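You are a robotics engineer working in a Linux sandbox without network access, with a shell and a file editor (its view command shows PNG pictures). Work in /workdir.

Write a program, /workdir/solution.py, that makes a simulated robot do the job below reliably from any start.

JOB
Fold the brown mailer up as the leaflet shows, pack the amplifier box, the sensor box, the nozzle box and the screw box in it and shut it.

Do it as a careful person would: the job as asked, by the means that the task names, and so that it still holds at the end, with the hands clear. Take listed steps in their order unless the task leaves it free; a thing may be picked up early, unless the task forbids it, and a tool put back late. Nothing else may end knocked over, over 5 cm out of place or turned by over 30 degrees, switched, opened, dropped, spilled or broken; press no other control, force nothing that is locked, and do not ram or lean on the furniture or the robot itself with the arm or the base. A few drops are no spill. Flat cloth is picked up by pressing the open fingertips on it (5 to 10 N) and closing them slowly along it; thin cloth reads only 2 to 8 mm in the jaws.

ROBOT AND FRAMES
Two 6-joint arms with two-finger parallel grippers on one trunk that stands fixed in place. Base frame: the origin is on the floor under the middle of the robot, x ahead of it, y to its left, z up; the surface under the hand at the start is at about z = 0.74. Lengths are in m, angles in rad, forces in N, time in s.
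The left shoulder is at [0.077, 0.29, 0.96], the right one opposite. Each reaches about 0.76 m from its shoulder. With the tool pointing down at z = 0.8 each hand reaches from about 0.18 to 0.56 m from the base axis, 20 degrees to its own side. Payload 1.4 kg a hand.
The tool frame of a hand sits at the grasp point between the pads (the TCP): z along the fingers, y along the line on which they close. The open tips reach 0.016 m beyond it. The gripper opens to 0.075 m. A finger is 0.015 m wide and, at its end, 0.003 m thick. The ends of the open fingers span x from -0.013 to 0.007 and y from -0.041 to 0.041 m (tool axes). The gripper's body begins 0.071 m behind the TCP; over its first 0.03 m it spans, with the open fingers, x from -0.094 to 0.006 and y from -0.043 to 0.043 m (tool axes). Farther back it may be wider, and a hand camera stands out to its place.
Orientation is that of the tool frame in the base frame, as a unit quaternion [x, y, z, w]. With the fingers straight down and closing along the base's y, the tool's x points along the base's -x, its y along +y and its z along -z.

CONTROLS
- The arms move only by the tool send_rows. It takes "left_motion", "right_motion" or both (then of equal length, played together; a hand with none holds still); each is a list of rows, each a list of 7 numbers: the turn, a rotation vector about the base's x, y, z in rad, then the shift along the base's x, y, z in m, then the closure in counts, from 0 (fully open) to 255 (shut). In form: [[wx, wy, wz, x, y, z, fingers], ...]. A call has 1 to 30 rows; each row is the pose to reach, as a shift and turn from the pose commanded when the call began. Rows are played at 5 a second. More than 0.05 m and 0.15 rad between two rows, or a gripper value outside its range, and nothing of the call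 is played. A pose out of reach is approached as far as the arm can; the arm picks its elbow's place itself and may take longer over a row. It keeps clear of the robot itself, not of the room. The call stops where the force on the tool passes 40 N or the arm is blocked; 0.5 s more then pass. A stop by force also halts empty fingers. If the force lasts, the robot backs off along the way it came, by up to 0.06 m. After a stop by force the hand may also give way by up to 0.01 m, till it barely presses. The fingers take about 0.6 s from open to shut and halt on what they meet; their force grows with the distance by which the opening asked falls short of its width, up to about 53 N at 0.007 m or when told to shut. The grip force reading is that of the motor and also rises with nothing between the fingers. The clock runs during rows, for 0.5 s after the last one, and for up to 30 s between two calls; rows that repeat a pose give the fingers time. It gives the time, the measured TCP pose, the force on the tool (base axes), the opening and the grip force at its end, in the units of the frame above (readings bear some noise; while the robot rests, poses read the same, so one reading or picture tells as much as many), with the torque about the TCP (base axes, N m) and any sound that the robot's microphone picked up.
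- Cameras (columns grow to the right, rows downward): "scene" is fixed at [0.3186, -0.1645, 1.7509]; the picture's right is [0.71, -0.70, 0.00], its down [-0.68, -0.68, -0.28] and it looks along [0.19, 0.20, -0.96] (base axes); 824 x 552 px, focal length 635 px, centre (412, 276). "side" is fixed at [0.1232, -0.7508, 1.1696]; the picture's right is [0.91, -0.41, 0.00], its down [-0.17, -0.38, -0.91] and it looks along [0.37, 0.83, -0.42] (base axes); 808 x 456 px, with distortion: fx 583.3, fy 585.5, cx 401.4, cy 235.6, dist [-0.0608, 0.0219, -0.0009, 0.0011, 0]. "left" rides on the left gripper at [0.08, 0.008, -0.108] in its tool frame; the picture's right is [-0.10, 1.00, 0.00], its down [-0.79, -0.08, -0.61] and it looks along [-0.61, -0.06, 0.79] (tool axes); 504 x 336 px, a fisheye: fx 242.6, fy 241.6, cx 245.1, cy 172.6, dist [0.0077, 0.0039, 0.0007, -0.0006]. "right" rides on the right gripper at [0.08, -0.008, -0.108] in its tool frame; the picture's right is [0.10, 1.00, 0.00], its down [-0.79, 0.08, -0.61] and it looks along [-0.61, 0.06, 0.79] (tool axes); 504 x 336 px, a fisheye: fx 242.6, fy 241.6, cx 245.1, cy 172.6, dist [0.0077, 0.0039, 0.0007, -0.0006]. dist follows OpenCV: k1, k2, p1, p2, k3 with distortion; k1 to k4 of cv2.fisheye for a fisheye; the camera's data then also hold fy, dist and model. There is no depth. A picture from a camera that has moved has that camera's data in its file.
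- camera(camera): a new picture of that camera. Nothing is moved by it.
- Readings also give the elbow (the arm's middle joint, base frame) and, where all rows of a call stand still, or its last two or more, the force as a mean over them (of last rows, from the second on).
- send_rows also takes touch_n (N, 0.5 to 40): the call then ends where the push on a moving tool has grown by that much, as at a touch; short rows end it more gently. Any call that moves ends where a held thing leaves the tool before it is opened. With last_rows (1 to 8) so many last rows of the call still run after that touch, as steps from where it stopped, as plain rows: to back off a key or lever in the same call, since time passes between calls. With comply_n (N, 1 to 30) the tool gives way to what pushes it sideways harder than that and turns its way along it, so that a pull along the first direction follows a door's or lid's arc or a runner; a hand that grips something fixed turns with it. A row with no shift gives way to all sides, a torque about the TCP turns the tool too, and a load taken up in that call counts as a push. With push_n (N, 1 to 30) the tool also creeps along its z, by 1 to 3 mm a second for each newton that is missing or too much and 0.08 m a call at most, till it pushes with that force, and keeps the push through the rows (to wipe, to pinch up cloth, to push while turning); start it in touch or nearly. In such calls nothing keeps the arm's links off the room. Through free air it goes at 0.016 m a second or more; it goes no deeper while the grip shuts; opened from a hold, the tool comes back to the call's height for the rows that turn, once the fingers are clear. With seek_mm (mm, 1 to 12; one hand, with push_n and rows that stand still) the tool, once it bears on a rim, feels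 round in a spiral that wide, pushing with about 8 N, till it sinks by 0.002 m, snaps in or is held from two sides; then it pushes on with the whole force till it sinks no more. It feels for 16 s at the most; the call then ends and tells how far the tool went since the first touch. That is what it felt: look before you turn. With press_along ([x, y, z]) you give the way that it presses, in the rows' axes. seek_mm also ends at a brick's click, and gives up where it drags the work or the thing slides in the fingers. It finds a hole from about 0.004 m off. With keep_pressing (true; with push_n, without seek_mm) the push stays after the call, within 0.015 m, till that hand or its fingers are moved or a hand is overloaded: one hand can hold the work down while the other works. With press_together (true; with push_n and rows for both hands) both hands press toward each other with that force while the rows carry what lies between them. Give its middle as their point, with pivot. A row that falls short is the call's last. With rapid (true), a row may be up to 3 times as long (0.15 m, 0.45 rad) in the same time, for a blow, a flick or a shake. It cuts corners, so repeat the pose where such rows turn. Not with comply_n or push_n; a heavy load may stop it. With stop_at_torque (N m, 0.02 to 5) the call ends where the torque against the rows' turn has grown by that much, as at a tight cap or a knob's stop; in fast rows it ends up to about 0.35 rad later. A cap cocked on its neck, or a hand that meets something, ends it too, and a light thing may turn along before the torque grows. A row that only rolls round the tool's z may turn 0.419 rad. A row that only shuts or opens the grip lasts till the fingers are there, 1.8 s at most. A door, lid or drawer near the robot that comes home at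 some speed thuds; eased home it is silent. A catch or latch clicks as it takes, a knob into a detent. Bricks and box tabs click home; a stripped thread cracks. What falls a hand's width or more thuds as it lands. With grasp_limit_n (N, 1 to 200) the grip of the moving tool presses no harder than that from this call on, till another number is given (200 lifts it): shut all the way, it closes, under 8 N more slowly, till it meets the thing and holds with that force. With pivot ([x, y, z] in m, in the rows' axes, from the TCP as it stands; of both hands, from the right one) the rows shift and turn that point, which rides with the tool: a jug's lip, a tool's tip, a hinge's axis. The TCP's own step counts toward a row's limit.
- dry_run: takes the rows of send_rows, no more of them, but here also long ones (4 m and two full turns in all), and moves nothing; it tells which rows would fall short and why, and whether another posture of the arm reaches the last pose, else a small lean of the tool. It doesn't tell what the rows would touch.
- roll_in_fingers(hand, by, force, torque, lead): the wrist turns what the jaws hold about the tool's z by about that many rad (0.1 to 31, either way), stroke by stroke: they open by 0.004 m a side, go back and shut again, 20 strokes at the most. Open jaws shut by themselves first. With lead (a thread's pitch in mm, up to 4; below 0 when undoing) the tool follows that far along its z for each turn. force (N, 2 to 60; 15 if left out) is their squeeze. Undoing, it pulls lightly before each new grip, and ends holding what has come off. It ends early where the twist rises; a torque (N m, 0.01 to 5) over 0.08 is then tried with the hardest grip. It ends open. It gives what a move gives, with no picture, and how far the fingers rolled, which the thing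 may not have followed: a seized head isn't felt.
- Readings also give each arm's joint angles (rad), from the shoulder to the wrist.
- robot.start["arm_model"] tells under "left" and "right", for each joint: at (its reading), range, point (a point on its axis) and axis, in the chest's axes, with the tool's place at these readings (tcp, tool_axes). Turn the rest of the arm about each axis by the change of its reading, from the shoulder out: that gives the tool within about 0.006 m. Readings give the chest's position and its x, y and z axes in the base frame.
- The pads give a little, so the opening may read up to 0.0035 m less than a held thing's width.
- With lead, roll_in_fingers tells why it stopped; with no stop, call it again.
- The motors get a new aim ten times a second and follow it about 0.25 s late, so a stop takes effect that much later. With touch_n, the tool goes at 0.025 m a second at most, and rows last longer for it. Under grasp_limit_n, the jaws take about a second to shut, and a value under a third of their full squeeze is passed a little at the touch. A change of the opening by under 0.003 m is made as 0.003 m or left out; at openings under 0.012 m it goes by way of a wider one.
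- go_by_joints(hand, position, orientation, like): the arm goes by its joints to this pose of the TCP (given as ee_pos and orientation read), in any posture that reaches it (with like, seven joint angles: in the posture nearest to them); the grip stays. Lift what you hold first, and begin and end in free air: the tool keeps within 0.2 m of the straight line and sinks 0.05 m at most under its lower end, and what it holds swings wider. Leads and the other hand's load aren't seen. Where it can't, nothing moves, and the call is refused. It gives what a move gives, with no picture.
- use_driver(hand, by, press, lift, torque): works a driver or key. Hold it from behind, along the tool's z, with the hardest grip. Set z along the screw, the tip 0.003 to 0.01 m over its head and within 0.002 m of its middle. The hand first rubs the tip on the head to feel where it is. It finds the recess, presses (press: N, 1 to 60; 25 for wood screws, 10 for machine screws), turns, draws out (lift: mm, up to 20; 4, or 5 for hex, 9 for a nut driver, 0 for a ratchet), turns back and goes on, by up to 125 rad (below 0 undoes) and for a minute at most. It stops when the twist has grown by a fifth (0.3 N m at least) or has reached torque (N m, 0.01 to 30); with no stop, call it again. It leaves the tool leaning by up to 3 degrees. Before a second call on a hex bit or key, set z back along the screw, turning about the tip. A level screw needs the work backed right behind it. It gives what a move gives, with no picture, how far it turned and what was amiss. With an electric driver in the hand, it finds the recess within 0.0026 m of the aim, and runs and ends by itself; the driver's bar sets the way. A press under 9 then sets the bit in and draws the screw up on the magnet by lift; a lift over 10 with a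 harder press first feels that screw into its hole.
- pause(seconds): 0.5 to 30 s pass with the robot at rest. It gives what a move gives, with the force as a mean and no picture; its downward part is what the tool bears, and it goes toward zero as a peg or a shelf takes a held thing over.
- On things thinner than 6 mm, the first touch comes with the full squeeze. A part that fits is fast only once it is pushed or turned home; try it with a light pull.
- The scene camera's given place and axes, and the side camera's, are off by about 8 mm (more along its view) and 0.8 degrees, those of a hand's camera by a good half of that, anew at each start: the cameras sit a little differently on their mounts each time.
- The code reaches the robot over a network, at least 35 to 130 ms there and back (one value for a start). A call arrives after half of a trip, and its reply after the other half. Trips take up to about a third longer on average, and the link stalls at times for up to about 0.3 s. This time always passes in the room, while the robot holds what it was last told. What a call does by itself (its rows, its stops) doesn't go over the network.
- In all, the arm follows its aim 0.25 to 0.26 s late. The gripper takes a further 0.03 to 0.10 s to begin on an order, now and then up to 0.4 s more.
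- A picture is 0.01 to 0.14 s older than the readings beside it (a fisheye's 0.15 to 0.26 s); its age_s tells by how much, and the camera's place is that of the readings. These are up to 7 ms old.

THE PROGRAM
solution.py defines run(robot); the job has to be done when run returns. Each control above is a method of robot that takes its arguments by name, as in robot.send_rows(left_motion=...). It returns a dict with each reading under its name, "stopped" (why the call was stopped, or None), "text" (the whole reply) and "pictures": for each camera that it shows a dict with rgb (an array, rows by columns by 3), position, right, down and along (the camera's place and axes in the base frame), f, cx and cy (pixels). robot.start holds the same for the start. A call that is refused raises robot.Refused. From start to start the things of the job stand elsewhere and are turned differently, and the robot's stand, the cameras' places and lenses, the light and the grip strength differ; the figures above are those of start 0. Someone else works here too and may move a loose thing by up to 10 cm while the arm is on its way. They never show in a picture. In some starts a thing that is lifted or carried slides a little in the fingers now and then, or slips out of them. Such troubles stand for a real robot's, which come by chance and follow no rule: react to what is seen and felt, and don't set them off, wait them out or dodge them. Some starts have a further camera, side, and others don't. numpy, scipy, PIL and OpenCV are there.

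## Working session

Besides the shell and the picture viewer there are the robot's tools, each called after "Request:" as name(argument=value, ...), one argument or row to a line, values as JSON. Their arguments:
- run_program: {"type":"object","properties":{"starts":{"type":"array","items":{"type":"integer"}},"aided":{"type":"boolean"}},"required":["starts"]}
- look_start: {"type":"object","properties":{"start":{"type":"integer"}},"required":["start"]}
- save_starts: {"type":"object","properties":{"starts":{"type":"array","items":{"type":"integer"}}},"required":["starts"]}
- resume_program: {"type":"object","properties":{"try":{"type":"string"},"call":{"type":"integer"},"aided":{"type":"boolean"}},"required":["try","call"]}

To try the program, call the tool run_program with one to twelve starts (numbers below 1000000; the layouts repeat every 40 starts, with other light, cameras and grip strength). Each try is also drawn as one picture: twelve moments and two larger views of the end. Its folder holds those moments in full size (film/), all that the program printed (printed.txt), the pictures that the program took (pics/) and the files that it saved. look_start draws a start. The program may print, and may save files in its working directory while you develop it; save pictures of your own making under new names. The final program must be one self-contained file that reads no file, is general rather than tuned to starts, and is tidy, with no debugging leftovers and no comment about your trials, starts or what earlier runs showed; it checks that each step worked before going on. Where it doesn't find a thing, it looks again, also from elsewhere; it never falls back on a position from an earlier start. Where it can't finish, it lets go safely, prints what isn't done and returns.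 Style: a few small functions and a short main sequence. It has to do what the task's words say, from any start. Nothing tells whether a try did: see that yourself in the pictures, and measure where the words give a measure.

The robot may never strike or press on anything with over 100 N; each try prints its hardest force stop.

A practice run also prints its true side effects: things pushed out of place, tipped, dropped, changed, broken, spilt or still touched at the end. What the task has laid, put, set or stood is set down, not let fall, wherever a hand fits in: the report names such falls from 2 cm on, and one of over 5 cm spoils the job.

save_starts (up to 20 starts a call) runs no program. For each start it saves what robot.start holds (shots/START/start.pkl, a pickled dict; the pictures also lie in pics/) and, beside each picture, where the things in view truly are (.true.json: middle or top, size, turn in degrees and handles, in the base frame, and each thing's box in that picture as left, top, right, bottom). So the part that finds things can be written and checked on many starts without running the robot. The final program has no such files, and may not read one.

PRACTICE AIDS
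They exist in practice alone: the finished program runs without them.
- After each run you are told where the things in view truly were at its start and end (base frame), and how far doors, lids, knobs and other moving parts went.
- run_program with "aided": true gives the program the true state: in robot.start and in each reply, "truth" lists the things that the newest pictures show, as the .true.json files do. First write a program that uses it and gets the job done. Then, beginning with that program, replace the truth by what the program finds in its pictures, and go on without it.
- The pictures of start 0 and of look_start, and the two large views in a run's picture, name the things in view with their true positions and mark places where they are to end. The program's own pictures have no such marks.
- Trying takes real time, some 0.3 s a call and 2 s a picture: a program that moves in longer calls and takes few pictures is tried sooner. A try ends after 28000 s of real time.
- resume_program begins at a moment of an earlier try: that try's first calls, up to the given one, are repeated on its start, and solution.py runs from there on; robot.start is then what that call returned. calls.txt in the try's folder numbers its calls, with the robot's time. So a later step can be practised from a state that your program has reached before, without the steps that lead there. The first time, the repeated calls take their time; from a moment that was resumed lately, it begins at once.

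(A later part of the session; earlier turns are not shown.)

```bash
cd /workdir; ls; wc -l src/*; cat mk.py; cat exp.py; cat src/k_main.py
```

```text
cal0.py
exp.py
geo.py
lib.py
log8.pkl
mk.py
mont.py
pics
planviews.py
refit.py
runs
shots
side.py
sim.py
solution.py
src
st1.py
st2.py
st3.py
start0
study.pkl
t.py
tables.pkl
v
  100 src/a_math.py
  221 src/b_arm.py
  137 src/c_vision.py
  127 src/d_calib.py
   90 src/dev.py
   65 src/e_model.py
  178 src/f_look.py
  215 src/g_fold.py
  117 src/h_sides.py
  149 src/i_pack.py
  117 src/j_close.py
  164 src/k_main.py
 1680 total
# usage: mk.py exp.py [checkpoint.pkl]
import sys,glob,base64,zlib,pickle
s=''.join(open(f).read() for f in sorted(glob.glob('/workdir/src/[a-z]_*.py')))
open('/workdir/lib.py','w').write(s+open('/workdir/src/dev.py').read())
if len(sys.argv)>1:
    s+=open('/workdir/src/dev.py').read()
    if len(sys.argv)>2:
        b=open(sys.argv[2],'rb').read(); s+=f"CKPT={base64.b64encode(zlib.compress(b))!r}\n"; print('resume at call',pickle.loads(b)['n'])
    s+=open(sys.argv[1]).read(); compile(s,'s','exec'); open('/workdir/solution.py','w').write(s)
import traceback,time
UNTIL=99
def run(robot):
    t0=time.time(); k=-1
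    try:
        if 'CKPT' in globals():
            H,X=load(robot); eye,m,first=X['eye'],X['m'],X['stage']
        else:
            H=Hands(Spy(robot)); view,blank=calibrate(H); eye=Eye(H,view,blank); m=Mailer(blank); first=0
            eye.places=work_places(eye,blank); print('table',eye.table[0]/MM,'offsets',[np.degrees(a.offset) for a in H.both])
        for k in range(first,min(UNTIL,len(STEPS))):
            save(H,str(k),eye=eye,m=m,stage=k); print('====',k,STEPS[k].__name__,'t %.0f real %.0f'%(H.robot.time,time.time()-t0))
            m=STEPS[k](H,eye,m)
        save(H,str(k+1),eye=eye,m=m,stage=k+1); say('END',LOG[-2][:300])
    except Exception as e:
        print(traceback.format_exc()); say('FAILED',k,repr(e)[:300])
    finally:
        flush(); say('real %.0f'%(time.time()-t0))


# ---------------------------------------------------------------- the job

def work_places(eye, blank):
    """Where the mailer is folded: first with its lid to one side, then with it away from the robot."""
    (near, right), (_, left) = eye.table
    side = np.sign(blank[1, 0])
    y = np.clip([-0.06 * side, 0], right + 0.25, left - 0.25)
    return flat(np.clip(near + 0.19, 0.39, 0.44), y[0], side * np.pi / 2), flat(max(0.39, near + 0.1), y[1], 0)


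def pair(name, degrees):
    return {(name, side): degrees for side in (1, -1)}


def side_wall(side):
    return {(name, side): 90 for name in ("outer", "top", "inner")}


FLAT = {}
BACK_UP = {"back": 95, "lid": -23} | pair("back ear", -44)
WALLS_UP = BACK_UP | {"front": 97} | pair("front ear", -44)
EARS_IN = {"front": 82, "back": 82, "lid": -22} | pair("front ear", 90) | pair("back ear", 90)
OPEN_BOX = EARS_IN | {"front": 90, "back": 90} | side_wall(1) | side_wall(-1)
WINGS_IN = OPEN_BOX | pair("wing", 90)
CLOSED = WINGS_IN | {"lid": 90, "flap": 90}


def make_room(hands, eye, mailer):
    """Set aside the boxes that lie where the mailer is folded."""
    zones, moved = busy_zones(mailer.place, *eye.places), set()
    for _ in range(9):
        boxes = eye.boxes(SIZES)
        names = [name for name in in_the_way(hands, zones, boxes) if name not in moved]
        if not names:
            return eye.mailer(mailer.place, FLAT)
        name = names[0]
        arm, grip, width, goal = plan_parking(hands, eye, zones, name, boxes)
        print('park', name, arm.name, goal[:2, 3] / MM)
        if take_box(hands, eye, arm, name, boxes[name], grip, width) and put_box(hands, arm, goal, width):
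            moved.add(name)
        park(hands, arm)
    raise Failed("the boxes could not be set aside")


def lay_sideways(hands, eye, mailer):
    place = eye.places[0]
    for _ in range(10):
        if np.less(gap(mailer.place, place), [0.018, 0.08]).all():
            return mailer
        guess = stroke(hands, mailer.place, place, eye.table[0][0] + 0.02)
        park(hands)
        mailer = eye.mailer(guess, FLAT)
    raise Failed("the blank could not be turned")


def raise_back(hands, eye, mailer):
    fold_back(hands, Mailer(mailer.place))
    mailer = eye.mailer(mailer.place, BACK_UP, FLAT)
    if mailer.angles["back"] < 70:
        raise Failed("the back wall is not up")
    return mailer


def raise_front(hands, eye, mailer):
    shape = {name: mailer.angles[name] for name in ("back", "lid")}
    fold_front(hands, Mailer(mailer.place, shape),
               lambda m: Mailer(eye.mailer(m.place, BACK_UP | {"front": 10}).place, shape))
    mailer = eye.mailer(mailer.place, WALLS_UP, BACK_UP)
    if mailer.angles["front"] < 70:
        raise Failed("the front wall is not up")
    return mailer


def lay_upright(hands, eye, mailer):
    turn_upright(hands, mailer, eye.places[1])
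    return eye.mailer(eye.places[1], WALLS_UP)


def fold_ears(hands, eye, mailer):
    mailer = Mailer(mailer.place, EARS_IN)
    for arm in hands.both:
        hold_floor(hands, mailer, hands.other(arm), 0.071)
        for name in EAR_ARCS:
            fold_ear(hands, mailer, arm, name)
        leave_floor(hands, mailer, hands.other(arm))
        park(hands)
        mailer = Mailer(eye.mailer(mailer.place, EARS_IN, WALLS_UP).place, EARS_IN)
    return mailer


def roll_side(hands, eye, mailer, arm, before):
    holder, mailer = hands.other(arm), Mailer(mailer.place)
    hold_floor(hands, mailer, holder, 0.04)
    hands.move({holder: [along(mailer.place, 0, 4 * arm.side, -17)]})
    if not before:
        right_walls(hands, mailer, arm)
    lift_side(hands, mailer, arm)
    dbg(hands, 'lifted', (arm.name,))
    tuck_side(hands, mailer, arm)
    dbg(hands, 'tucked', (arm.name,))
    clicked = seat_wall(hands, mailer, arm)
    leave_floor(hands, mailer, holder)
    park(hands)
    mailer = eye.mailer(mailer.place, EARS_IN | before | side_wall(arm.side), EARS_IN | before)
    if not clicked:
        raise Failed(f"the {arm.name} wall has not clicked in")
    return mailer


def roll_right(hands, eye, mailer):
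    return roll_side(hands, eye, mailer, hands.right, {})


def roll_left(hands, eye, mailer):
    return roll_side(hands, eye, mailer, hands.left, side_wall(-1) | {"front": 90, "back": 90})


def pack(hands, eye, mailer):
    for name in SIZES:
        for _ in range(4):
            box = eye.boxes([name])[name]
            option = next(grips(hands, box, packing_holds(name), (0, 15, -15)), None)
            if option is None:
                raise Failed(f"the {name} box is out of reach")
            arm, held, grip = option
            width, goal = span(name, held[0]), slot(mailer, name) @ hold(*packing_holds(name)[0])
            via = pose(goal[:3, :3], apply(mailer.place, [-0.015, 0.23 * arm.side, 0.1]))
            done = take_box(hands, eye, arm, name, box, grip, width) and put_box(hands, arm, goal, width, [via])
            if done and name == "nozzle":
                spread_boxes(hands, mailer, arm)
            hands.travel({arm: [via]} if done else {arm: [arm.goal]})
            park(hands, arm)
            mailer = eye.mailer(mailer.place, OPEN_BOX)
            if done:
                break
        else:
            raise Failed(f"the {name} box could not be packed")
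    return mailer


def fold_wings(hands, eye, mailer):
    shape = {"front": 90, "back": 90, "lid": mailer.angles["back"] + mailer.angles["lid"] - 90}
    for arm in (hands.right, hands.left):
        mailer = Mailer(mailer.place, shape)
        hold_front(hands, mailer, hands.other(arm))
        bend_wing(hands, mailer, arm)
        fold_wing(hands, mailer, arm)
        leave_front(hands, mailer, hands.other(arm))
        park(hands)
        mailer = eye.mailer(mailer.place, WINGS_IN, OPEN_BOX)
    return mailer


def shut(hands, eye, mailer):
    mailer = Mailer(mailer.place, {"front": 90, "back": 90, "lid": mailer.angles["back"] + mailer.angles["lid"] - 90})
    hold_front(hands, mailer, hands.right)
    bend_flap(hands, mailer, hands.left)
    shut_lid(hands, mailer, hands.left)
    return eye.mailer(mailer.place, CLOSED, WINGS_IN)


STEPS = [make_room, lay_sideways, raise_back, raise_front, lay_upright, fold_ears, roll_right, roll_left, pack, fold_wings, shut]
```

```bash
cd /workdir; cat src/a_math.py src/b_arm.py
```

```text
"""Fold a roll-end mailer with two arms, pack four small boxes in it and shut it.

Poses are 4x4 matrices. A hand's pose is that of the point between its fingertips.
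The mailer's frame lies under the middle of its floor: u toward the lid, v to the left, z up.
"""
import re
from functools import lru_cache, reduce
from itertools import islice, product

import cv2
import numpy as np
from scipy.ndimage import map_coordinates
from scipy.optimize import least_squares
from scipy.spatial.transform import Rotation

TABLE = 0.74
CARD = 0.003
TIP = 0.016
MM = 0.001
OPEN, SHUT = 0.075, 0.0
SIDES = {"left": 1, "right": -1}


class Failed(Exception):
    """A step could not be done."""


# ---------------------------------------------------------------- geometry

def unit(v):
    return np.asarray(v, float) / np.linalg.norm(v)


def turn(w):
    return cv2.Rodrigues(np.asarray(w, float))[0]


def turn_of(R):
    return Rotation.from_matrix(R).as_rotvec()


def pose(R=np.eye(3), p=(0, 0, 0)):
    T = np.eye(4)
    T[:3, :3], T[:3, 3] = R, p
    return T


def inverse(T):
    return pose(T[:3, :3].T, -T[:3, :3].T @ T[:3, 3])


def apply(T, points):
    return np.asarray(points, float) @ T[:3, :3].T + T[:3, 3]


def shifted(T, by):
    return pose(T[:3, :3], T[:3, 3] + by)


def flat(x, y, yaw):
    """The pose of a thing that lies on the table."""
    return pose(turn([0, 0, yaw]), [x, y, TABLE])


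def yaw_of(T):
    return np.arctan2(T[1, 0], T[0, 0])


def wrap(angle, period=2 * np.pi):
    return (angle + period / 2) % period - period / 2


def about(point, axis, angle):
    R = turn(unit(axis) * angle)
    return pose(R, point - R @ np.asarray(point, float))


def between(A, B, t):
    R = turn(t * turn_of(B[:3, :3] @ A[:3, :3].T)) @ A[:3, :3]
    return pose(R, A[:3, 3] + t * (B[:3, 3] - A[:3, 3]))


def gap(A, B):
    """Distance and angle between two poses."""
    return np.linalg.norm(B[:3, 3] - A[:3, 3]), np.linalg.norm(turn_of(B[:3, :3] @ A[:3, :3].T))


def square(R):
    u, _, v = np.linalg.svd(np.asarray(R, float))
    return u @ v


def attitude(yaw=0, lean=0, toward=0):
    """Fingers down with the camera on the robot's side, turned by yaw, then leant so that
    they point toward the given bearing. All in degrees."""
    yaw, lean, toward = np.radians([yaw, lean, toward])
    down = np.diag([-1.0, 1, -1])
    return turn(lean * np.array([np.sin(toward), -np.cos(toward), 0])) @ turn([0, 0, yaw]) @ down


# ---------------------------------------------------------------- arms

JOINTS = [0, 1, 3, 4, 5, 6]
STIFFNESS = np.array([78.0, 75, 65, 11, 11, 10])
SLACK = np.zeros(3)
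OUT_OF_REACH = "out of reach"
TO_TIP = pose(p=[0, 0, TIP])
FINGERTIPS, PALM = np.zeros(3), MM * np.array([6, 0, -87])
CUBE = np.array(list(product((-1, 1), repeat=3)))
HAND = [MM * np.array([(x, side * y, z) for x, y, z in corners for side in (1, -1)]) for corners in (
    [(-10, 45, 4), (10, 45, 4), (-105, 55, -65), (15, 55, -65), (-105, 55, -130), (15, 55, -130)],
    [(0, 28, -105), (108, 28, -105), (0, 28, -165), (108, 28, -165)],
    [(x, 60, z) for x in (-125, 35) for z in (-120, -225)])]


class Arm:
    """One arm: its kinematics, what is known of its errors, and what it was last told."""

    def __init__(self, name, start):
        model, chest = start["arm_model"][name], np.array(start["chest position"])
        self.name, self.side = name, SIDES[name]
        self.home = np.array(model["at"])[JOINTS]
        self.limits = np.array(model["range"])[JOINTS]
        self.points = np.array(model["point"])[JOINTS] + chest
        self.axes = np.array([unit(model["axis"][j]) for j in JOINTS])
        self.tool = pose(square(np.transpose(model["tool_axes"])), model["tcp"] + chest) @ TO_TIP
        self.offset, self.base = np.zeros(6), np.zeros(3)
        self.friction = np.radians([0.2, 0.78, 0.45, 0.4, 0.45, 0.35])
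        self.lens, self.lost, self.lapsed, self.bearing = None, True, False, FINGERTIPS
        self.read(start)
        self.opening = self.width
        self.rebase()

    def read(self, reply):
        n = self.name
        self.reading = pose(Rotation.from_quat(reply[n + "_orientation"]).as_matrix(),
                            reply[n + "_ee_pos"]) @ TO_TIP
        self.joints = np.array(reply[n + "_joint angles"])[JOINTS]
        self.width = reply[n + "_gripper_width"]
        self.force = np.array(reply.get(n + "_mean force", reply[n + "_force"]))

    def rebase(self):
        """Take the place where the arm is for the one it was told to go to."""
        self.aim, self.lead, self.push = self.reading, np.zeros(6), SLACK
        self.goal_joints = self.joints + self.offset
        self.goal = self.true_pose()

    def state(self):
        return self.goal, self.opening, self.push

    def chain(self, q):
        """The tips' pose, and each joint's axis and a point on it."""
        R, t, axes, points = np.eye(3), np.zeros(3), [], []
        for axis, point, angle in zip(self.axes, self.points, q - self.home):
            axes.append(R @ axis)
            points.append(R @ point + t)
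            r = turn(axis * angle)
            t, R = t + R @ (point - r @ point), R @ r
        return pose(R, t) @ self.tool, np.array(axes), np.array(points)

    def forward(self, q):
        return shifted(self.chain(q)[0], self.base)

    def true_pose(self):
        return self.forward(self.joints + self.offset)

    def solids(self):
        """Convex bodies that hold the arm as it stands."""
        tips, _, points = self.chain(self.joints + self.offset)
        joints = points[1:5, None] + 0.045 * CUBE
        return [np.r_[a, b] for a, b in zip(joints, joints[1:])] + [apply(tips, part) for part in HAND]

    def solve(self, T, q=None, margin=0.02):
        """Joint angles for a true pose, and by how much they miss it."""
        q = self.goal_joints if q is None else q
        low, high = (self.limits + self.offset[:, None] + [margin, -margin]).T
        for _ in range(40):
            now, axes, points = self.chain(q)
            error = np.r_[T[:3, 3] - self.base - now[:3, 3],
                          0.1 * turn_of(T[:3, :3] @ now[:3, :3].T)]
            if np.linalg.norm(error) < 5e-5:
                break
            J = np.r_[np.cross(axes, now[:3, 3] - points).T, 0.1 * axes.T]
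            for _ in range(2):
                step = J.T @ np.linalg.solve(J @ J.T + 2e-5 * np.eye(6), error)
                J = J * ~(((q <= low) & (step < 0)) | ((q >= high) & (step > 0)))
            new = np.clip(q + step * min(1, 0.4 / (np.abs(step).max() + 1e-9)), low, high)
            if np.abs(new - q).max() < 1e-4:
                break
            q = new
        return q, np.linalg.norm(error)

    def order(self, q, push=SLACK):
        """The pose to command so that the soft joints come to q and the tips push as asked."""
        self.lead = np.clip(self.lead + 3 * (q - self.goal_joints), -self.friction, self.friction)
        self.goal_joints, self.push = q, push
        tips, axes, points = self.chain(q)
        told = q - self.offset + self.lead + np.cross(axes, apply(tips, self.bearing) - points) @ push / STIFFNESS
        return self.chain(np.clip(told, *(self.limits + [0.004, -0.004]).T))[0]


def row_between(start, T, opening):
    shift = (T @ inverse(TO_TIP))[:3, 3] - (start @ inverse(TO_TIP))[:3, 3]
    counts = np.clip(255 * (1 - opening / OPEN), 0, 255)
    return [*map(float, turn_of(T[:3, :3] @ start[:3, :3].T)), *map(float, shift), float(counts)]


class Hands:
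    """Moves both arms along paths of true poses."""

    def __init__(self, robot):
        self.robot = robot
        self.left, self.right = (Arm(name, robot.start) for name in SIDES)
        self.both = self.left, self.right
        self.heard = ""

    def other(self, arm):
        return self.right if arm is self.left else self.left

    def take(self, reply):
        for arm in self.both:
            arm.read(reply)
        self.heard += reply["text"]
        return reply

    def picture(self, name):
        return self.robot.camera(camera=name)["pictures"][name]

    def jump(self, arm, T):
        """Go to a pose by the joints; this also makes the commanded pose known."""
        q, _ = arm.solve(T)
        aim = arm.order(q)
        tcp = aim @ inverse(TO_TIP)
        like = np.insert(q - arm.offset, 2, 0)
        reply = self.take(self.robot.go_by_joints(
            hand=arm.name, position=tcp[:3, 3].tolist(), like=like.tolist(),
            orientation=Rotation.from_matrix(tcp[:3, :3]).as_quat().tolist()))
        arm.aim, arm.goal, arm.lost = aim, T, False
        return reply

    def travel(self, paths, speed=0.2, **options):
        """Move briskly through free air, by the joints where the straight way is barred.
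        An arm whose commanded pose was lost at a stop gets it anew."""
        ends = {arm: reduce(waypoint, path, arm.state()) for arm, path in paths.items()}
        stopped = self.move(paths, speed=speed, spin=0.7, **options)
        if stopped not in (None, OUT_OF_REACH):
            return stopped
        for arm, (T, _, _) in ends.items():
            if arm.lost or stopped:
                self.jump(arm, T)
        return stopped and self.move({arm: [end] for arm, end in ends.items()}, **options)

    def move(self, paths, speed=0.12, spin=0.55, **options):
        """paths maps arms to lists of waypoints. A waypoint is a pose, an opening, a push, or a
        tuple of such; what it leaves out stays. The arms pass their waypoints together.
        Returns why they were stopped, if they were."""
        steps = {arm: [] for arm in paths}
        last = {arm: arm.state() for arm in paths}
        for i in range(max(map(len, paths.values()))):
            ahead, count = {}, 1
            for arm, path in paths.items():
                ahead[arm] = waypoint(last[arm], path[i]) if i < len(path) else last[arm]
                (A, a, f), (B, b, g) = last[arm], ahead[arm]
                distance, angle = gap(A, B)
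                count = max(count, 5 * distance / speed, 5 * angle / spin, abs(b - a) / 0.02,
                            np.linalg.norm(g - f) / 4)
            count = int(np.ceil(count - 1e-6))
            for arm in paths:
                (A, a, f), (B, b, g) = last[arm], ahead[arm]
                steps[arm] += [(between(A, B, t), a + (b - a) * t, f + (g - f) * t)
                               for t in np.arange(1, count + 1) / count]
            last = ahead
        return self.play(steps, **options)

    def play(self, steps, carrying=False, **options):
        """Send the steps as rows. An idle arm that lost its push at a stop gets it back."""
        rows = [{arm: (arm.order(arm.solve(T)[0], push), opening) for arm, (T, opening, push) in zip(steps, step)}
                for step in zip(*steps.values())]
        for arm in steps:
            arm.goal, arm.lapsed = steps[arm][-1][0], False
        while rows:
            held = {arm: (arm.order(arm.goal_joints, arm.push), arm.opening) for arm in self.both if arm.lapsed}
            rows = [held | row for row in rows]
            rows = short_rows([{arm: (arm.aim, arm.opening) for arm in rows[0]}] + rows)
            batch = rows[:30]
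            reply = self.take(self.robot.send_rows(**options, **{
                arm.name + "_motion": [row_between(arm.aim, *row[arm]) for row in batch] for arm in batch[0]}))
            stopped = reply["stopped"] or (OUT_OF_REACH if OUT_OF_REACH in reply["text"] else None)
            row = re.search(r"row (\d+)", reply["stopped"] or reply["text"].partition(OUT_OF_REACH)[2])
            done = min(int(row[1]), len(batch)) if row else len(batch)
            for arm, (aim, opening) in batch[done - 1].items():
                arm.aim, arm.opening, arm.lapsed = aim, opening, False
            for arm in self.both:
                if reply["stopped"] or f"{arm.name} hand {OUT_OF_REACH}" in reply["text"]:
                    arm.aim, arm.lost, arm.lapsed = arm.reading, True, arm not in steps and arm.push.any()
            if stopped and (carrying or "left the tool" not in stopped):
                for arm in steps:
                    if arm.aim is arm.reading:
                        arm.rebase()
                return stopped
            rows = rows[done:] or rows[-1:] * bool(stopped)
        return None


def short_rows(rows):
    """The rows after the first, with more put in where the steps are too long."""
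    out = []
    for last, row in zip(rows, rows[1:]):
        parts = max(int(np.ceil(max(d / 0.042, a / 0.14, 1e-6))) for d, a in (gap(last[arm][0], row[arm][0]) for arm in row))
        out += [{arm: (between(last[arm][0], T, k / parts), opening) for arm, (T, opening) in row.items()}
                for k in range(1, parts + 1)]
    return out


def waypoint(last, item):
    state = list(last)
    for part in item if isinstance(item, tuple) else (item,):
        state[(1, 2, 0)[np.ndim(part)]] = part
    return tuple(state)
```

```bash
cd /workdir; cat src/c_vision.py src/d_calib.py src/e_model.py
```

```text
# ---------------------------------------------------------------- cameras

class View:
    """A picture with its camera's lens and pose."""

    def __init__(self, data, T=None):
        self.data, self.rgb = data, data["rgb"]
        self.given = pose(square(np.c_[data["right"], data["down"], data["along"]]), data["position"])
        self.T = self.given if T is None else T
        colour = self.rgb.astype(np.float32) + 8
        self.grey = cv2.GaussianBlur(colour.mean(2), (0, 0), 0.6)
        self.brown = cv2.GaussianBlur((colour[..., 0] - colour[..., 2]) / colour.sum(2), (0, 0), 0.7)

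    def project(self, points, T=None):
        x, y, z = np.moveaxis(apply(inverse(self.T if T is None else T), points), -1, 0)
        d = self.data
        if d.get("model") == "fisheye":
            r = np.hypot(x, y) + 1e-12
            angle = np.arctan2(r, z)
            scale = angle * np.polyval(np.r_[d["dist"][::-1], 1], angle ** 2) / r
            a, b = x * scale, y * scale
        else:
            a, b = x / np.maximum(z, 0.01), y / np.maximum(z, 0.01)
            if "dist" in d:
                k1, k2, p1, p2, k3 = d["dist"]
                r2 = np.minimum(a * a + b * b, 2)
                scale = np.polyval([k3, k2, k1, 1], r2)
                a, b = (a * scale + 2 * p1 * a * b + p2 * (r2 + 2 * a * a),
                        b * scale + p1 * (r2 + 2 * b * b) + 2 * p2 * a * b)
        return np.stack([d["cx"] + d["f"] * a, d["cy"] + d.get("fy", d["f"]) * b], -1)

    def inside(self, pixels, border=3):
        height, width = self.grey.shape
        return ((pixels > border) & (pixels < [width - border, height - border])).all(-1)

    def sample(self, image, pixels):
        return map_coordinates(image, [pixels[..., 1] - 0.5, pixels[..., 0] - 0.5], order=1, mode="nearest")

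    def plan(self, image, xs, ys, z=TABLE):
        """The picture as seen from straight above, on a level plane: rows are x, columns y."""
        x, y = np.meshgrid(xs, ys, indexing="ij")
        pixels = (self.project(np.stack([x, y, np.full_like(x, z)], -1)) - 0.5).astype(np.float32)
        return cv2.remap(image, pixels[..., 0], pixels[..., 1], cv2.INTER_LINEAR)


def nudge(T, x):
    return pose(turn(x[:3]) @ T[:3, :3], T[:3, 3] + x[3:])


# ---------------------------------------------------------------- the flat blank

HALF_OUTLINE = MM * np.array([
    (-101.5, 0), (-104, 6.5), (-111.7, 9.5), (-111.7, 90), (-110, 90), (-108, 116), (-94, 140.5),
    (-61, 140.5), (-57, 136), (-57, 91.5), (-55.3, 91.5), (-55.3, 152.5), (-51.5, 153),
    (-48.8, 214.5), (-37, 214.5), (-37, 217.5), (-21, 217.5), (-21, 214.5), (21, 214.5),
    (21, 217.5), (37, 217.5), (37, 214.5), (48.8, 214.5), (51.5, 153), (55.3, 152.5),
    (55.3, 91.5), (57, 91.5), (57, 136), (61, 140.5), (94, 140.5), (108, 116), (110, 90),
    (112, 90), (112, 83), (114.5, 83), (117, 94), (122, 104), (131, 114), (143, 123), (159, 132),
    (194, 132), (209.5, 84.5), (217, 83), (217, 78.5), (250, 78.5), (263.5, 73), (270, 58), (270, 0)])
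OUTLINE = np.r_[HALF_OUTLINE, HALF_OUTLINE[-2:0:-1] * [1, -1]]


def within(polygon, point):
    """How far a point lies inside a polygon; below zero outside."""
    return cv2.pointPolygonTest(np.float32(polygon / MM), tuple(map(float, point / MM)), True) * MM


def rim_points(polygon, step=0.004):
    """Points along a polygon's longer sides, with their outward normals."""
    found = []
    for a, b in zip(polygon, np.roll(polygon, -1, 0)):
        length, along = np.linalg.norm(b - a), unit(b - a)
        normal = np.array([-along[1], along[0]])
        if length > 0.012:
            found += [np.r_[a + along * t, normal] for t in np.arange(0.003, length - 0.002, step)]
    found = np.array([f for f in found if within(polygon, f[:2] + 0.006 * f[2:]) < -0.003])
    return found[:, :2], found[:, 2:]


RIM, RIM_NORMALS = rim_points(OUTLINE)


def rim_hits(view, camera, reach):
    """Where brown ends near the blank's outline, for a camera pose in the blank's frame."""
    facing = ((camera[:2, 3] - RIM) * RIM_NORMALS).sum(1) > 0
    points = np.c_[RIM, np.where(facing, 0.0005, CARD)]
    pixels = view.project(points, camera)
    out = np.c_[RIM_NORMALS, np.zeros(len(RIM))] * MM
    along = view.project(points + np.cross(out, [0, 0, 1]), camera) - pixels
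    normals = along[:, ::-1] * [1, -1] / np.linalg.norm(along, axis=1)[:, None]
    normals *= np.sign((normals * (view.project(points + out, camera) - pixels)).sum(1))[:, None]
    offsets = np.arange(-reach - 2, reach + 2.01, 0.25)
    line = pixels[:, None] + normals[:, None] * offsets[None, :, None]
    brown, grey = view.sample(view.brown, line), view.sample(view.grey, line)
    fall = (brown[:, :-16] - brown[:, 16:] > 0.07) & (grey[:, 16:] > 0.6 * grey[:, :-16])
    slope = (brown[:, 5:-11] - brown[:, 11:-5]) * fall
    good = (slope.max(1) > 0) & view.inside(pixels)
    hits = pixels + normals * offsets[slope.argmax(1) + 8][:, None]
    return points[good], hits[good], normals[good]


def fit_outline(view, camera, place, size, reaches):
    """Fit the numbers x so that the outline, seen from place(camera, x), lies on the picture's.
    Returns the camera's pose in the blank's frame and how many points agree."""
    for reach in reaches:
        points, hits, normals = rim_hits(view, camera, reach)
        if len(points) < 30:
            return camera, 0
        fit = least_squares(lambda x: ((view.project(points, place(camera, x)) - hits) * normals).sum(1),
                            np.zeros(size), loss="cauchy", f_scale=max(0.5, reach / 5), x_scale="jac")
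        camera = place(camera, fit.x)
    return camera, int((np.abs(fit.fun) < 1).sum())


def slide(camera, x):
    return pose(turn([0, 0, x[2]]), [x[0], x[1], 0]) @ camera


def find_blank(view):
    """The flat blank's pose in a picture from above, or None."""
    cell, half = 0.004, 72
    xs, ys = np.arange(-0.15, 1.0, cell), np.arange(-0.7, 0.7, cell)
    bright = view.grey > 0.45 * np.median(view.grey[view.grey > np.percentile(view.grey, 50)])
    brown = view.plan(np.clip((view.brown - 0.09) / 0.05, -1, 1).astype(np.float32) * bright, xs, ys)
    best = -np.inf, None
    for yaw in np.radians(np.arange(0, 360, 4)):
        shape = np.zeros((2 * half + 1,) * 2, np.float32)
        corners = OUTLINE @ turn([0, 0, yaw])[:2, :2].T / cell + half
        cv2.fillPoly(shape, [np.int32(np.round(corners[:, ::-1]))], 1)
        shape = 2 * shape - cv2.dilate(shape, np.ones((13, 13)))
        _, score, _, (j, i) = cv2.minMaxLoc(cv2.matchTemplate(brown, shape, cv2.TM_CCORR))
        if score > best[0]:
            best = score, flat(xs[i + half], ys[j + half], yaw)
    camera, agree = fit_outline(view, inverse(best[1]) @ view.T, slide, 3, (10, 6, 4))
    return view.T @ inverse(camera) if agree > 60 else None


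# ---------------------------------------------------------------- calibration

APEX = np.array([0.0045, 0.0025, 0.0])
LOOKS = [(0, 0, 0, 30, 40), (50, 35, -60, 0, 90), (-40, 30, -120, 20, 100), (-75, 45, -90, -10, 60),
         (-30, 40, -20, -30, -20), (40, 25, 30, -20, -40), (85, 15, -90, 10, -10), (0, 40, -70, 50, -30),
         (-55, 10, 60, -10, 110), (20, 20, 150, 0, 130)]


def rest_pose(arm):
    return pose(attitude(), [0.24, 0.44 * arm.side, 0.95])


def park(hands, *arms):
    """Lift the hands and take them aside, out of the cameras' way."""
    arms = arms or hands.both
    hands.travel({arm: [shifted(arm.goal, [0, 0, max(0.0, 0.92 - arm.goal[2, 3])]), rest_pose(arm)]
                  for arm in arms})


def find_apex(views, guess):
    """The pixel of a fingertip's point, which stays dark in all of a hand's pictures."""
    grey = np.median([v.grey for v in views], 0)
    column, row = np.int32(guess)
    patch = cv2.resize(grey[row - 16:row + 20, column - 16:column + 16], None, fx=8, fy=8,
                       interpolation=cv2.INTER_CUBIC)
    dark = patch < (np.percentile(patch, 4) + np.percentile(patch, 70)) / 2
    _, labels, stats, _ = cv2.connectedComponentsWithStats(np.uint8(dark))
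    rows, columns = np.nonzero(labels == 1 + stats[1:, cv2.CC_STAT_AREA].argmax())
    top = rows < rows.min() + 12
    return np.array([column - 16 + (columns[top].mean() + 0.5) / 8, row - 16 + rows.min() / 8])


def fit_lens(views, nominal):
    """The hand camera's true pose on the hand, from where it sees the open fingertips."""
    tips = np.array([APEX * [1, s, 1] + [0, s * OPEN / 2, 0] for s in (-1, 1)])
    seen = np.array([find_apex(views, p) for p in views[0].project(tips, nominal)])
    fit = least_squares(lambda x: np.r_[(views[0].project(tips, nudge(nominal, x)) - seen).ravel() / 0.3,
                                        x[:3] / 0.004, x[3:] / 0.003], np.zeros(6))
    return nudge(nominal, fit.x)


def look_poses(arm, blank):
    """Varied poses from which the hand's camera sees the blank."""
    for yaw, lean, toward, dx, dy in LOOKS:
        place = [min(blank[0, 3], 0.44) + dx * MM, blank[1, 3] + dy * MM * arm.side, TABLE + 0.09]
        for back in np.arange(0, 0.13, 0.02):
            T = pose(attitude(yaw * arm.side, lean, toward * arm.side),
                     place + back * np.array([-0.5, arm.side, 0]))
            if arm.solve(T, arm.home, margin=0.08)[1] < MM:
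                yield T
                break


def survey(hands, arm, blank):
    """Look at the blank from many postures. Returns the joints and camera pose for each."""
    views, shots, lags = [], [], []
    friction, arm.friction = arm.friction, np.zeros(6)
    for T in look_poses(arm, blank):
        before = arm.goal_joints
        try:
            hands.jump(arm, T)
        except hands.robot.Refused:
            arm.goal_joints = before
            continue
        view = View(hands.picture(arm.name))
        views.append(view)
        lags.append(arm.goal_joints - arm.offset - arm.joints)
        nominal = inverse(arm.reading) @ view.given
        guess = inverse(blank) @ view.given
        if shots:
            guess = inverse(blank) @ drift @ view.given
        camera, agree = fit_outline(view, guess, slide, 3, (30, 18))
        camera, agree = fit_outline(view, camera, nudge, 6, (14, 8, 4, 3, 2))
        if agree > 90:
            shots.append((arm.joints, camera))
            drift = blank @ camera @ inverse(view.given)
    if len(shots) < 4:
        arm.friction = friction
        return []
    arm.friction = 0.9 * (friction + 2 * np.median(np.abs(lags), 0)) / 3
    arm.lens = fit_lens(views, nominal)
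    return shots


def fit_arms(arms, shots, blank):
    """Fit both arms' joint offsets and the blank's pose to the surveys."""
    def residuals(x):
        place = flat(*x[:3])
        out = [(x[:3] - start) / [0.02, 0.02, 0.05]]
        for arm, e in zip(arms, x[3:].reshape(2, -1)):
            out += [e[:6] / 0.025, e[6:9] / 0.002, e[9:12] / 0.005, e[12:] / 0.0007]
            for joints, camera in shots[arm]:
                seen = place @ camera @ inverse(arm.lens) @ pose(turn(e[9:12]), e[12:])
                told = shifted(arm.chain(joints + e[:6])[0], e[6:9])
                out += [(seen[:3, 3] - told[:3, 3]) / 0.0011, turn_of(seen[:3, :3] @ told[:3, :3].T) / 0.006]
        return np.concatenate(out)

    start = np.r_[blank[:2, 3], yaw_of(blank)]
    x = least_squares(residuals, np.r_[start, np.zeros(30)], loss="soft_l1", f_scale=1.5).x
    for arm, e in zip(arms, x[3:].reshape(2, -1)):
        arm.goal_joints = arm.goal_joints - arm.offset + e[:6]
        arm.offset, arm.base = e[:6], e[6:9]
        arm.lens = inverse(pose(turn(e[9:12]), e[12:])) @ arm.lens
        arm.goal = arm.forward(arm.goal_joints)
    return flat(*x[:3])


def calibrate(hands):
    """Use the blank as a target to correct the arms and the scene camera.
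    Returns the scene camera's view and the blank's pose."""
    shots, blank = {}, None
    for arm in hands.both:
        hands.jump(arm, rest_pose(arm))
    for _ in range(4):
        scene = View(hands.picture("scene"))
        before, blank = blank, find_blank(scene)
        if blank is None:
            hands.travel({arm: [shifted(arm.goal, [-0.04, 0.04 * arm.side, 0])] for arm in hands.both})
            continue
        if before is not None and np.less(gap(before, blank), [0.002, 0.01]).all() and all(map(len, shots.values())):
            true_blank = fit_arms(hands.both, shots, blank)
            scene.T = true_blank @ fit_outline(scene, inverse(blank) @ scene.T, nudge, 6, (4, 3, 2))[0]
            return scene, true_blank
        for arm in hands.both:
            shots[arm] = survey(hands, arm, blank)
            hands.jump(arm, rest_pose(arm))
    raise Failed("the flat mailer was not seen well enough")
# ---------------------------------------------------------------- the mailer's panels

def mirrored(half):
    return half + [(u, -v) for u, v in reversed(half)]


def panel_table():
    """Each panel's parent, a point of its crease, its outward direction and its outline, in mm."""
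    panels = {
        "floor": (None, (0, 0), (1, 0), mirrored([(-54, 93.2), (54, 93.2)])),
        "front": ("floor", (-54, 0), (-1, 0), mirrored([(-101.5, 0.1), (-104, 6.5), (-111.7, 9.5), (-111.7, 90), (-54, 90)])),
        "back": ("floor", (54, 0), (1, 0), mirrored([(54, 90), (112, 90)])),
        "lid": ("back", (112, 0), (1, 0), mirrored([(112, 82), (217, 82)])),
        "flap": ("lid", (217, 0), (1, 0), mirrored([(217, 78.5), (250, 78.5), (263.5, 73), (270, 58)]))}
    ear = [(57, 90), (57, 136), (61, 140.5), (94, 140.5), (108, 116), (110, 90)]
    for name, parent, hinge, outline in (
            ("front ear", "front", 90, [(-u, v) for u, v in ear]),
            ("back ear", "back", 90, ear),
            ("wing", "lid", 82, [(114.5, 82), (117, 94), (122, 104), (131, 114), (143, 123), (159, 132),
                                 (194, 132), (209.5, 84.5), (209.5, 82)]),
            ("outer", "floor", 93.2, [(-55.3, 93.2), (-55.3, 151.3), (55.3, 151.3), (55.3, 93.2)]),
            ("top", "outer", 151.3, [(-51.5, 151.3), (-51.5, 158.1), (51.5, 158.1), (51.5, 151.3)]),
            ("inner", "top", 158.1, [(-51.3, 158.1), (-48.8, 214.5), (48.8, 214.5), (51.3, 158.1)])):
        for side in (1, -1):
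            panels[name, side] = (parent if parent in panels else (parent, side), (0, side * hinge), (0, side),
                                  [(u, side * v) for u, v in outline])
    return panels


PANELS = panel_table()
CORNERS = {name: MM * np.array([(u, v, z) for u, v in panel[3] for z in (0, 3)]) for name, panel in PANELS.items()}


@lru_cache(maxsize=1000)
def crease(name, degrees):
    _, point, (du, dv), _ = PANELS[name]
    return about(np.r_[point, 1.5] * MM, [dv, -du, 0], np.radians(degrees))


class Mailer:
    """Where the mailer lies and how far each crease is bent, in degrees."""

    def __init__(self, place, angles=None):
        self.place, self.angles = place, {name: 0.0 for name in PANELS} | (angles or {})

    def bent(self, angles):
        return Mailer(self.place, self.angles | angles)

    def frame(self, name):
        """What takes a panel's points from where they lie in the flat blank to where they are."""
        parent = PANELS[name][0]
        return self.frame(parent) @ crease(name, self.angles[name]) if parent else self.place

    def solids(self):
        return [apply(self.frame(name), corners) for name, corners in CORNERS.items()]

    def point(self, name, u, v, z=0):
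        return apply(self.frame(name), MM * np.array([u, v, z]))

    def outward(self, name):
        return self.frame(name)[:3, :2] @ PANELS[name][2]

    def normal(self, name):
        """The way a panel moves as it is folded."""
        return self.frame(name)[:3, 2]
```

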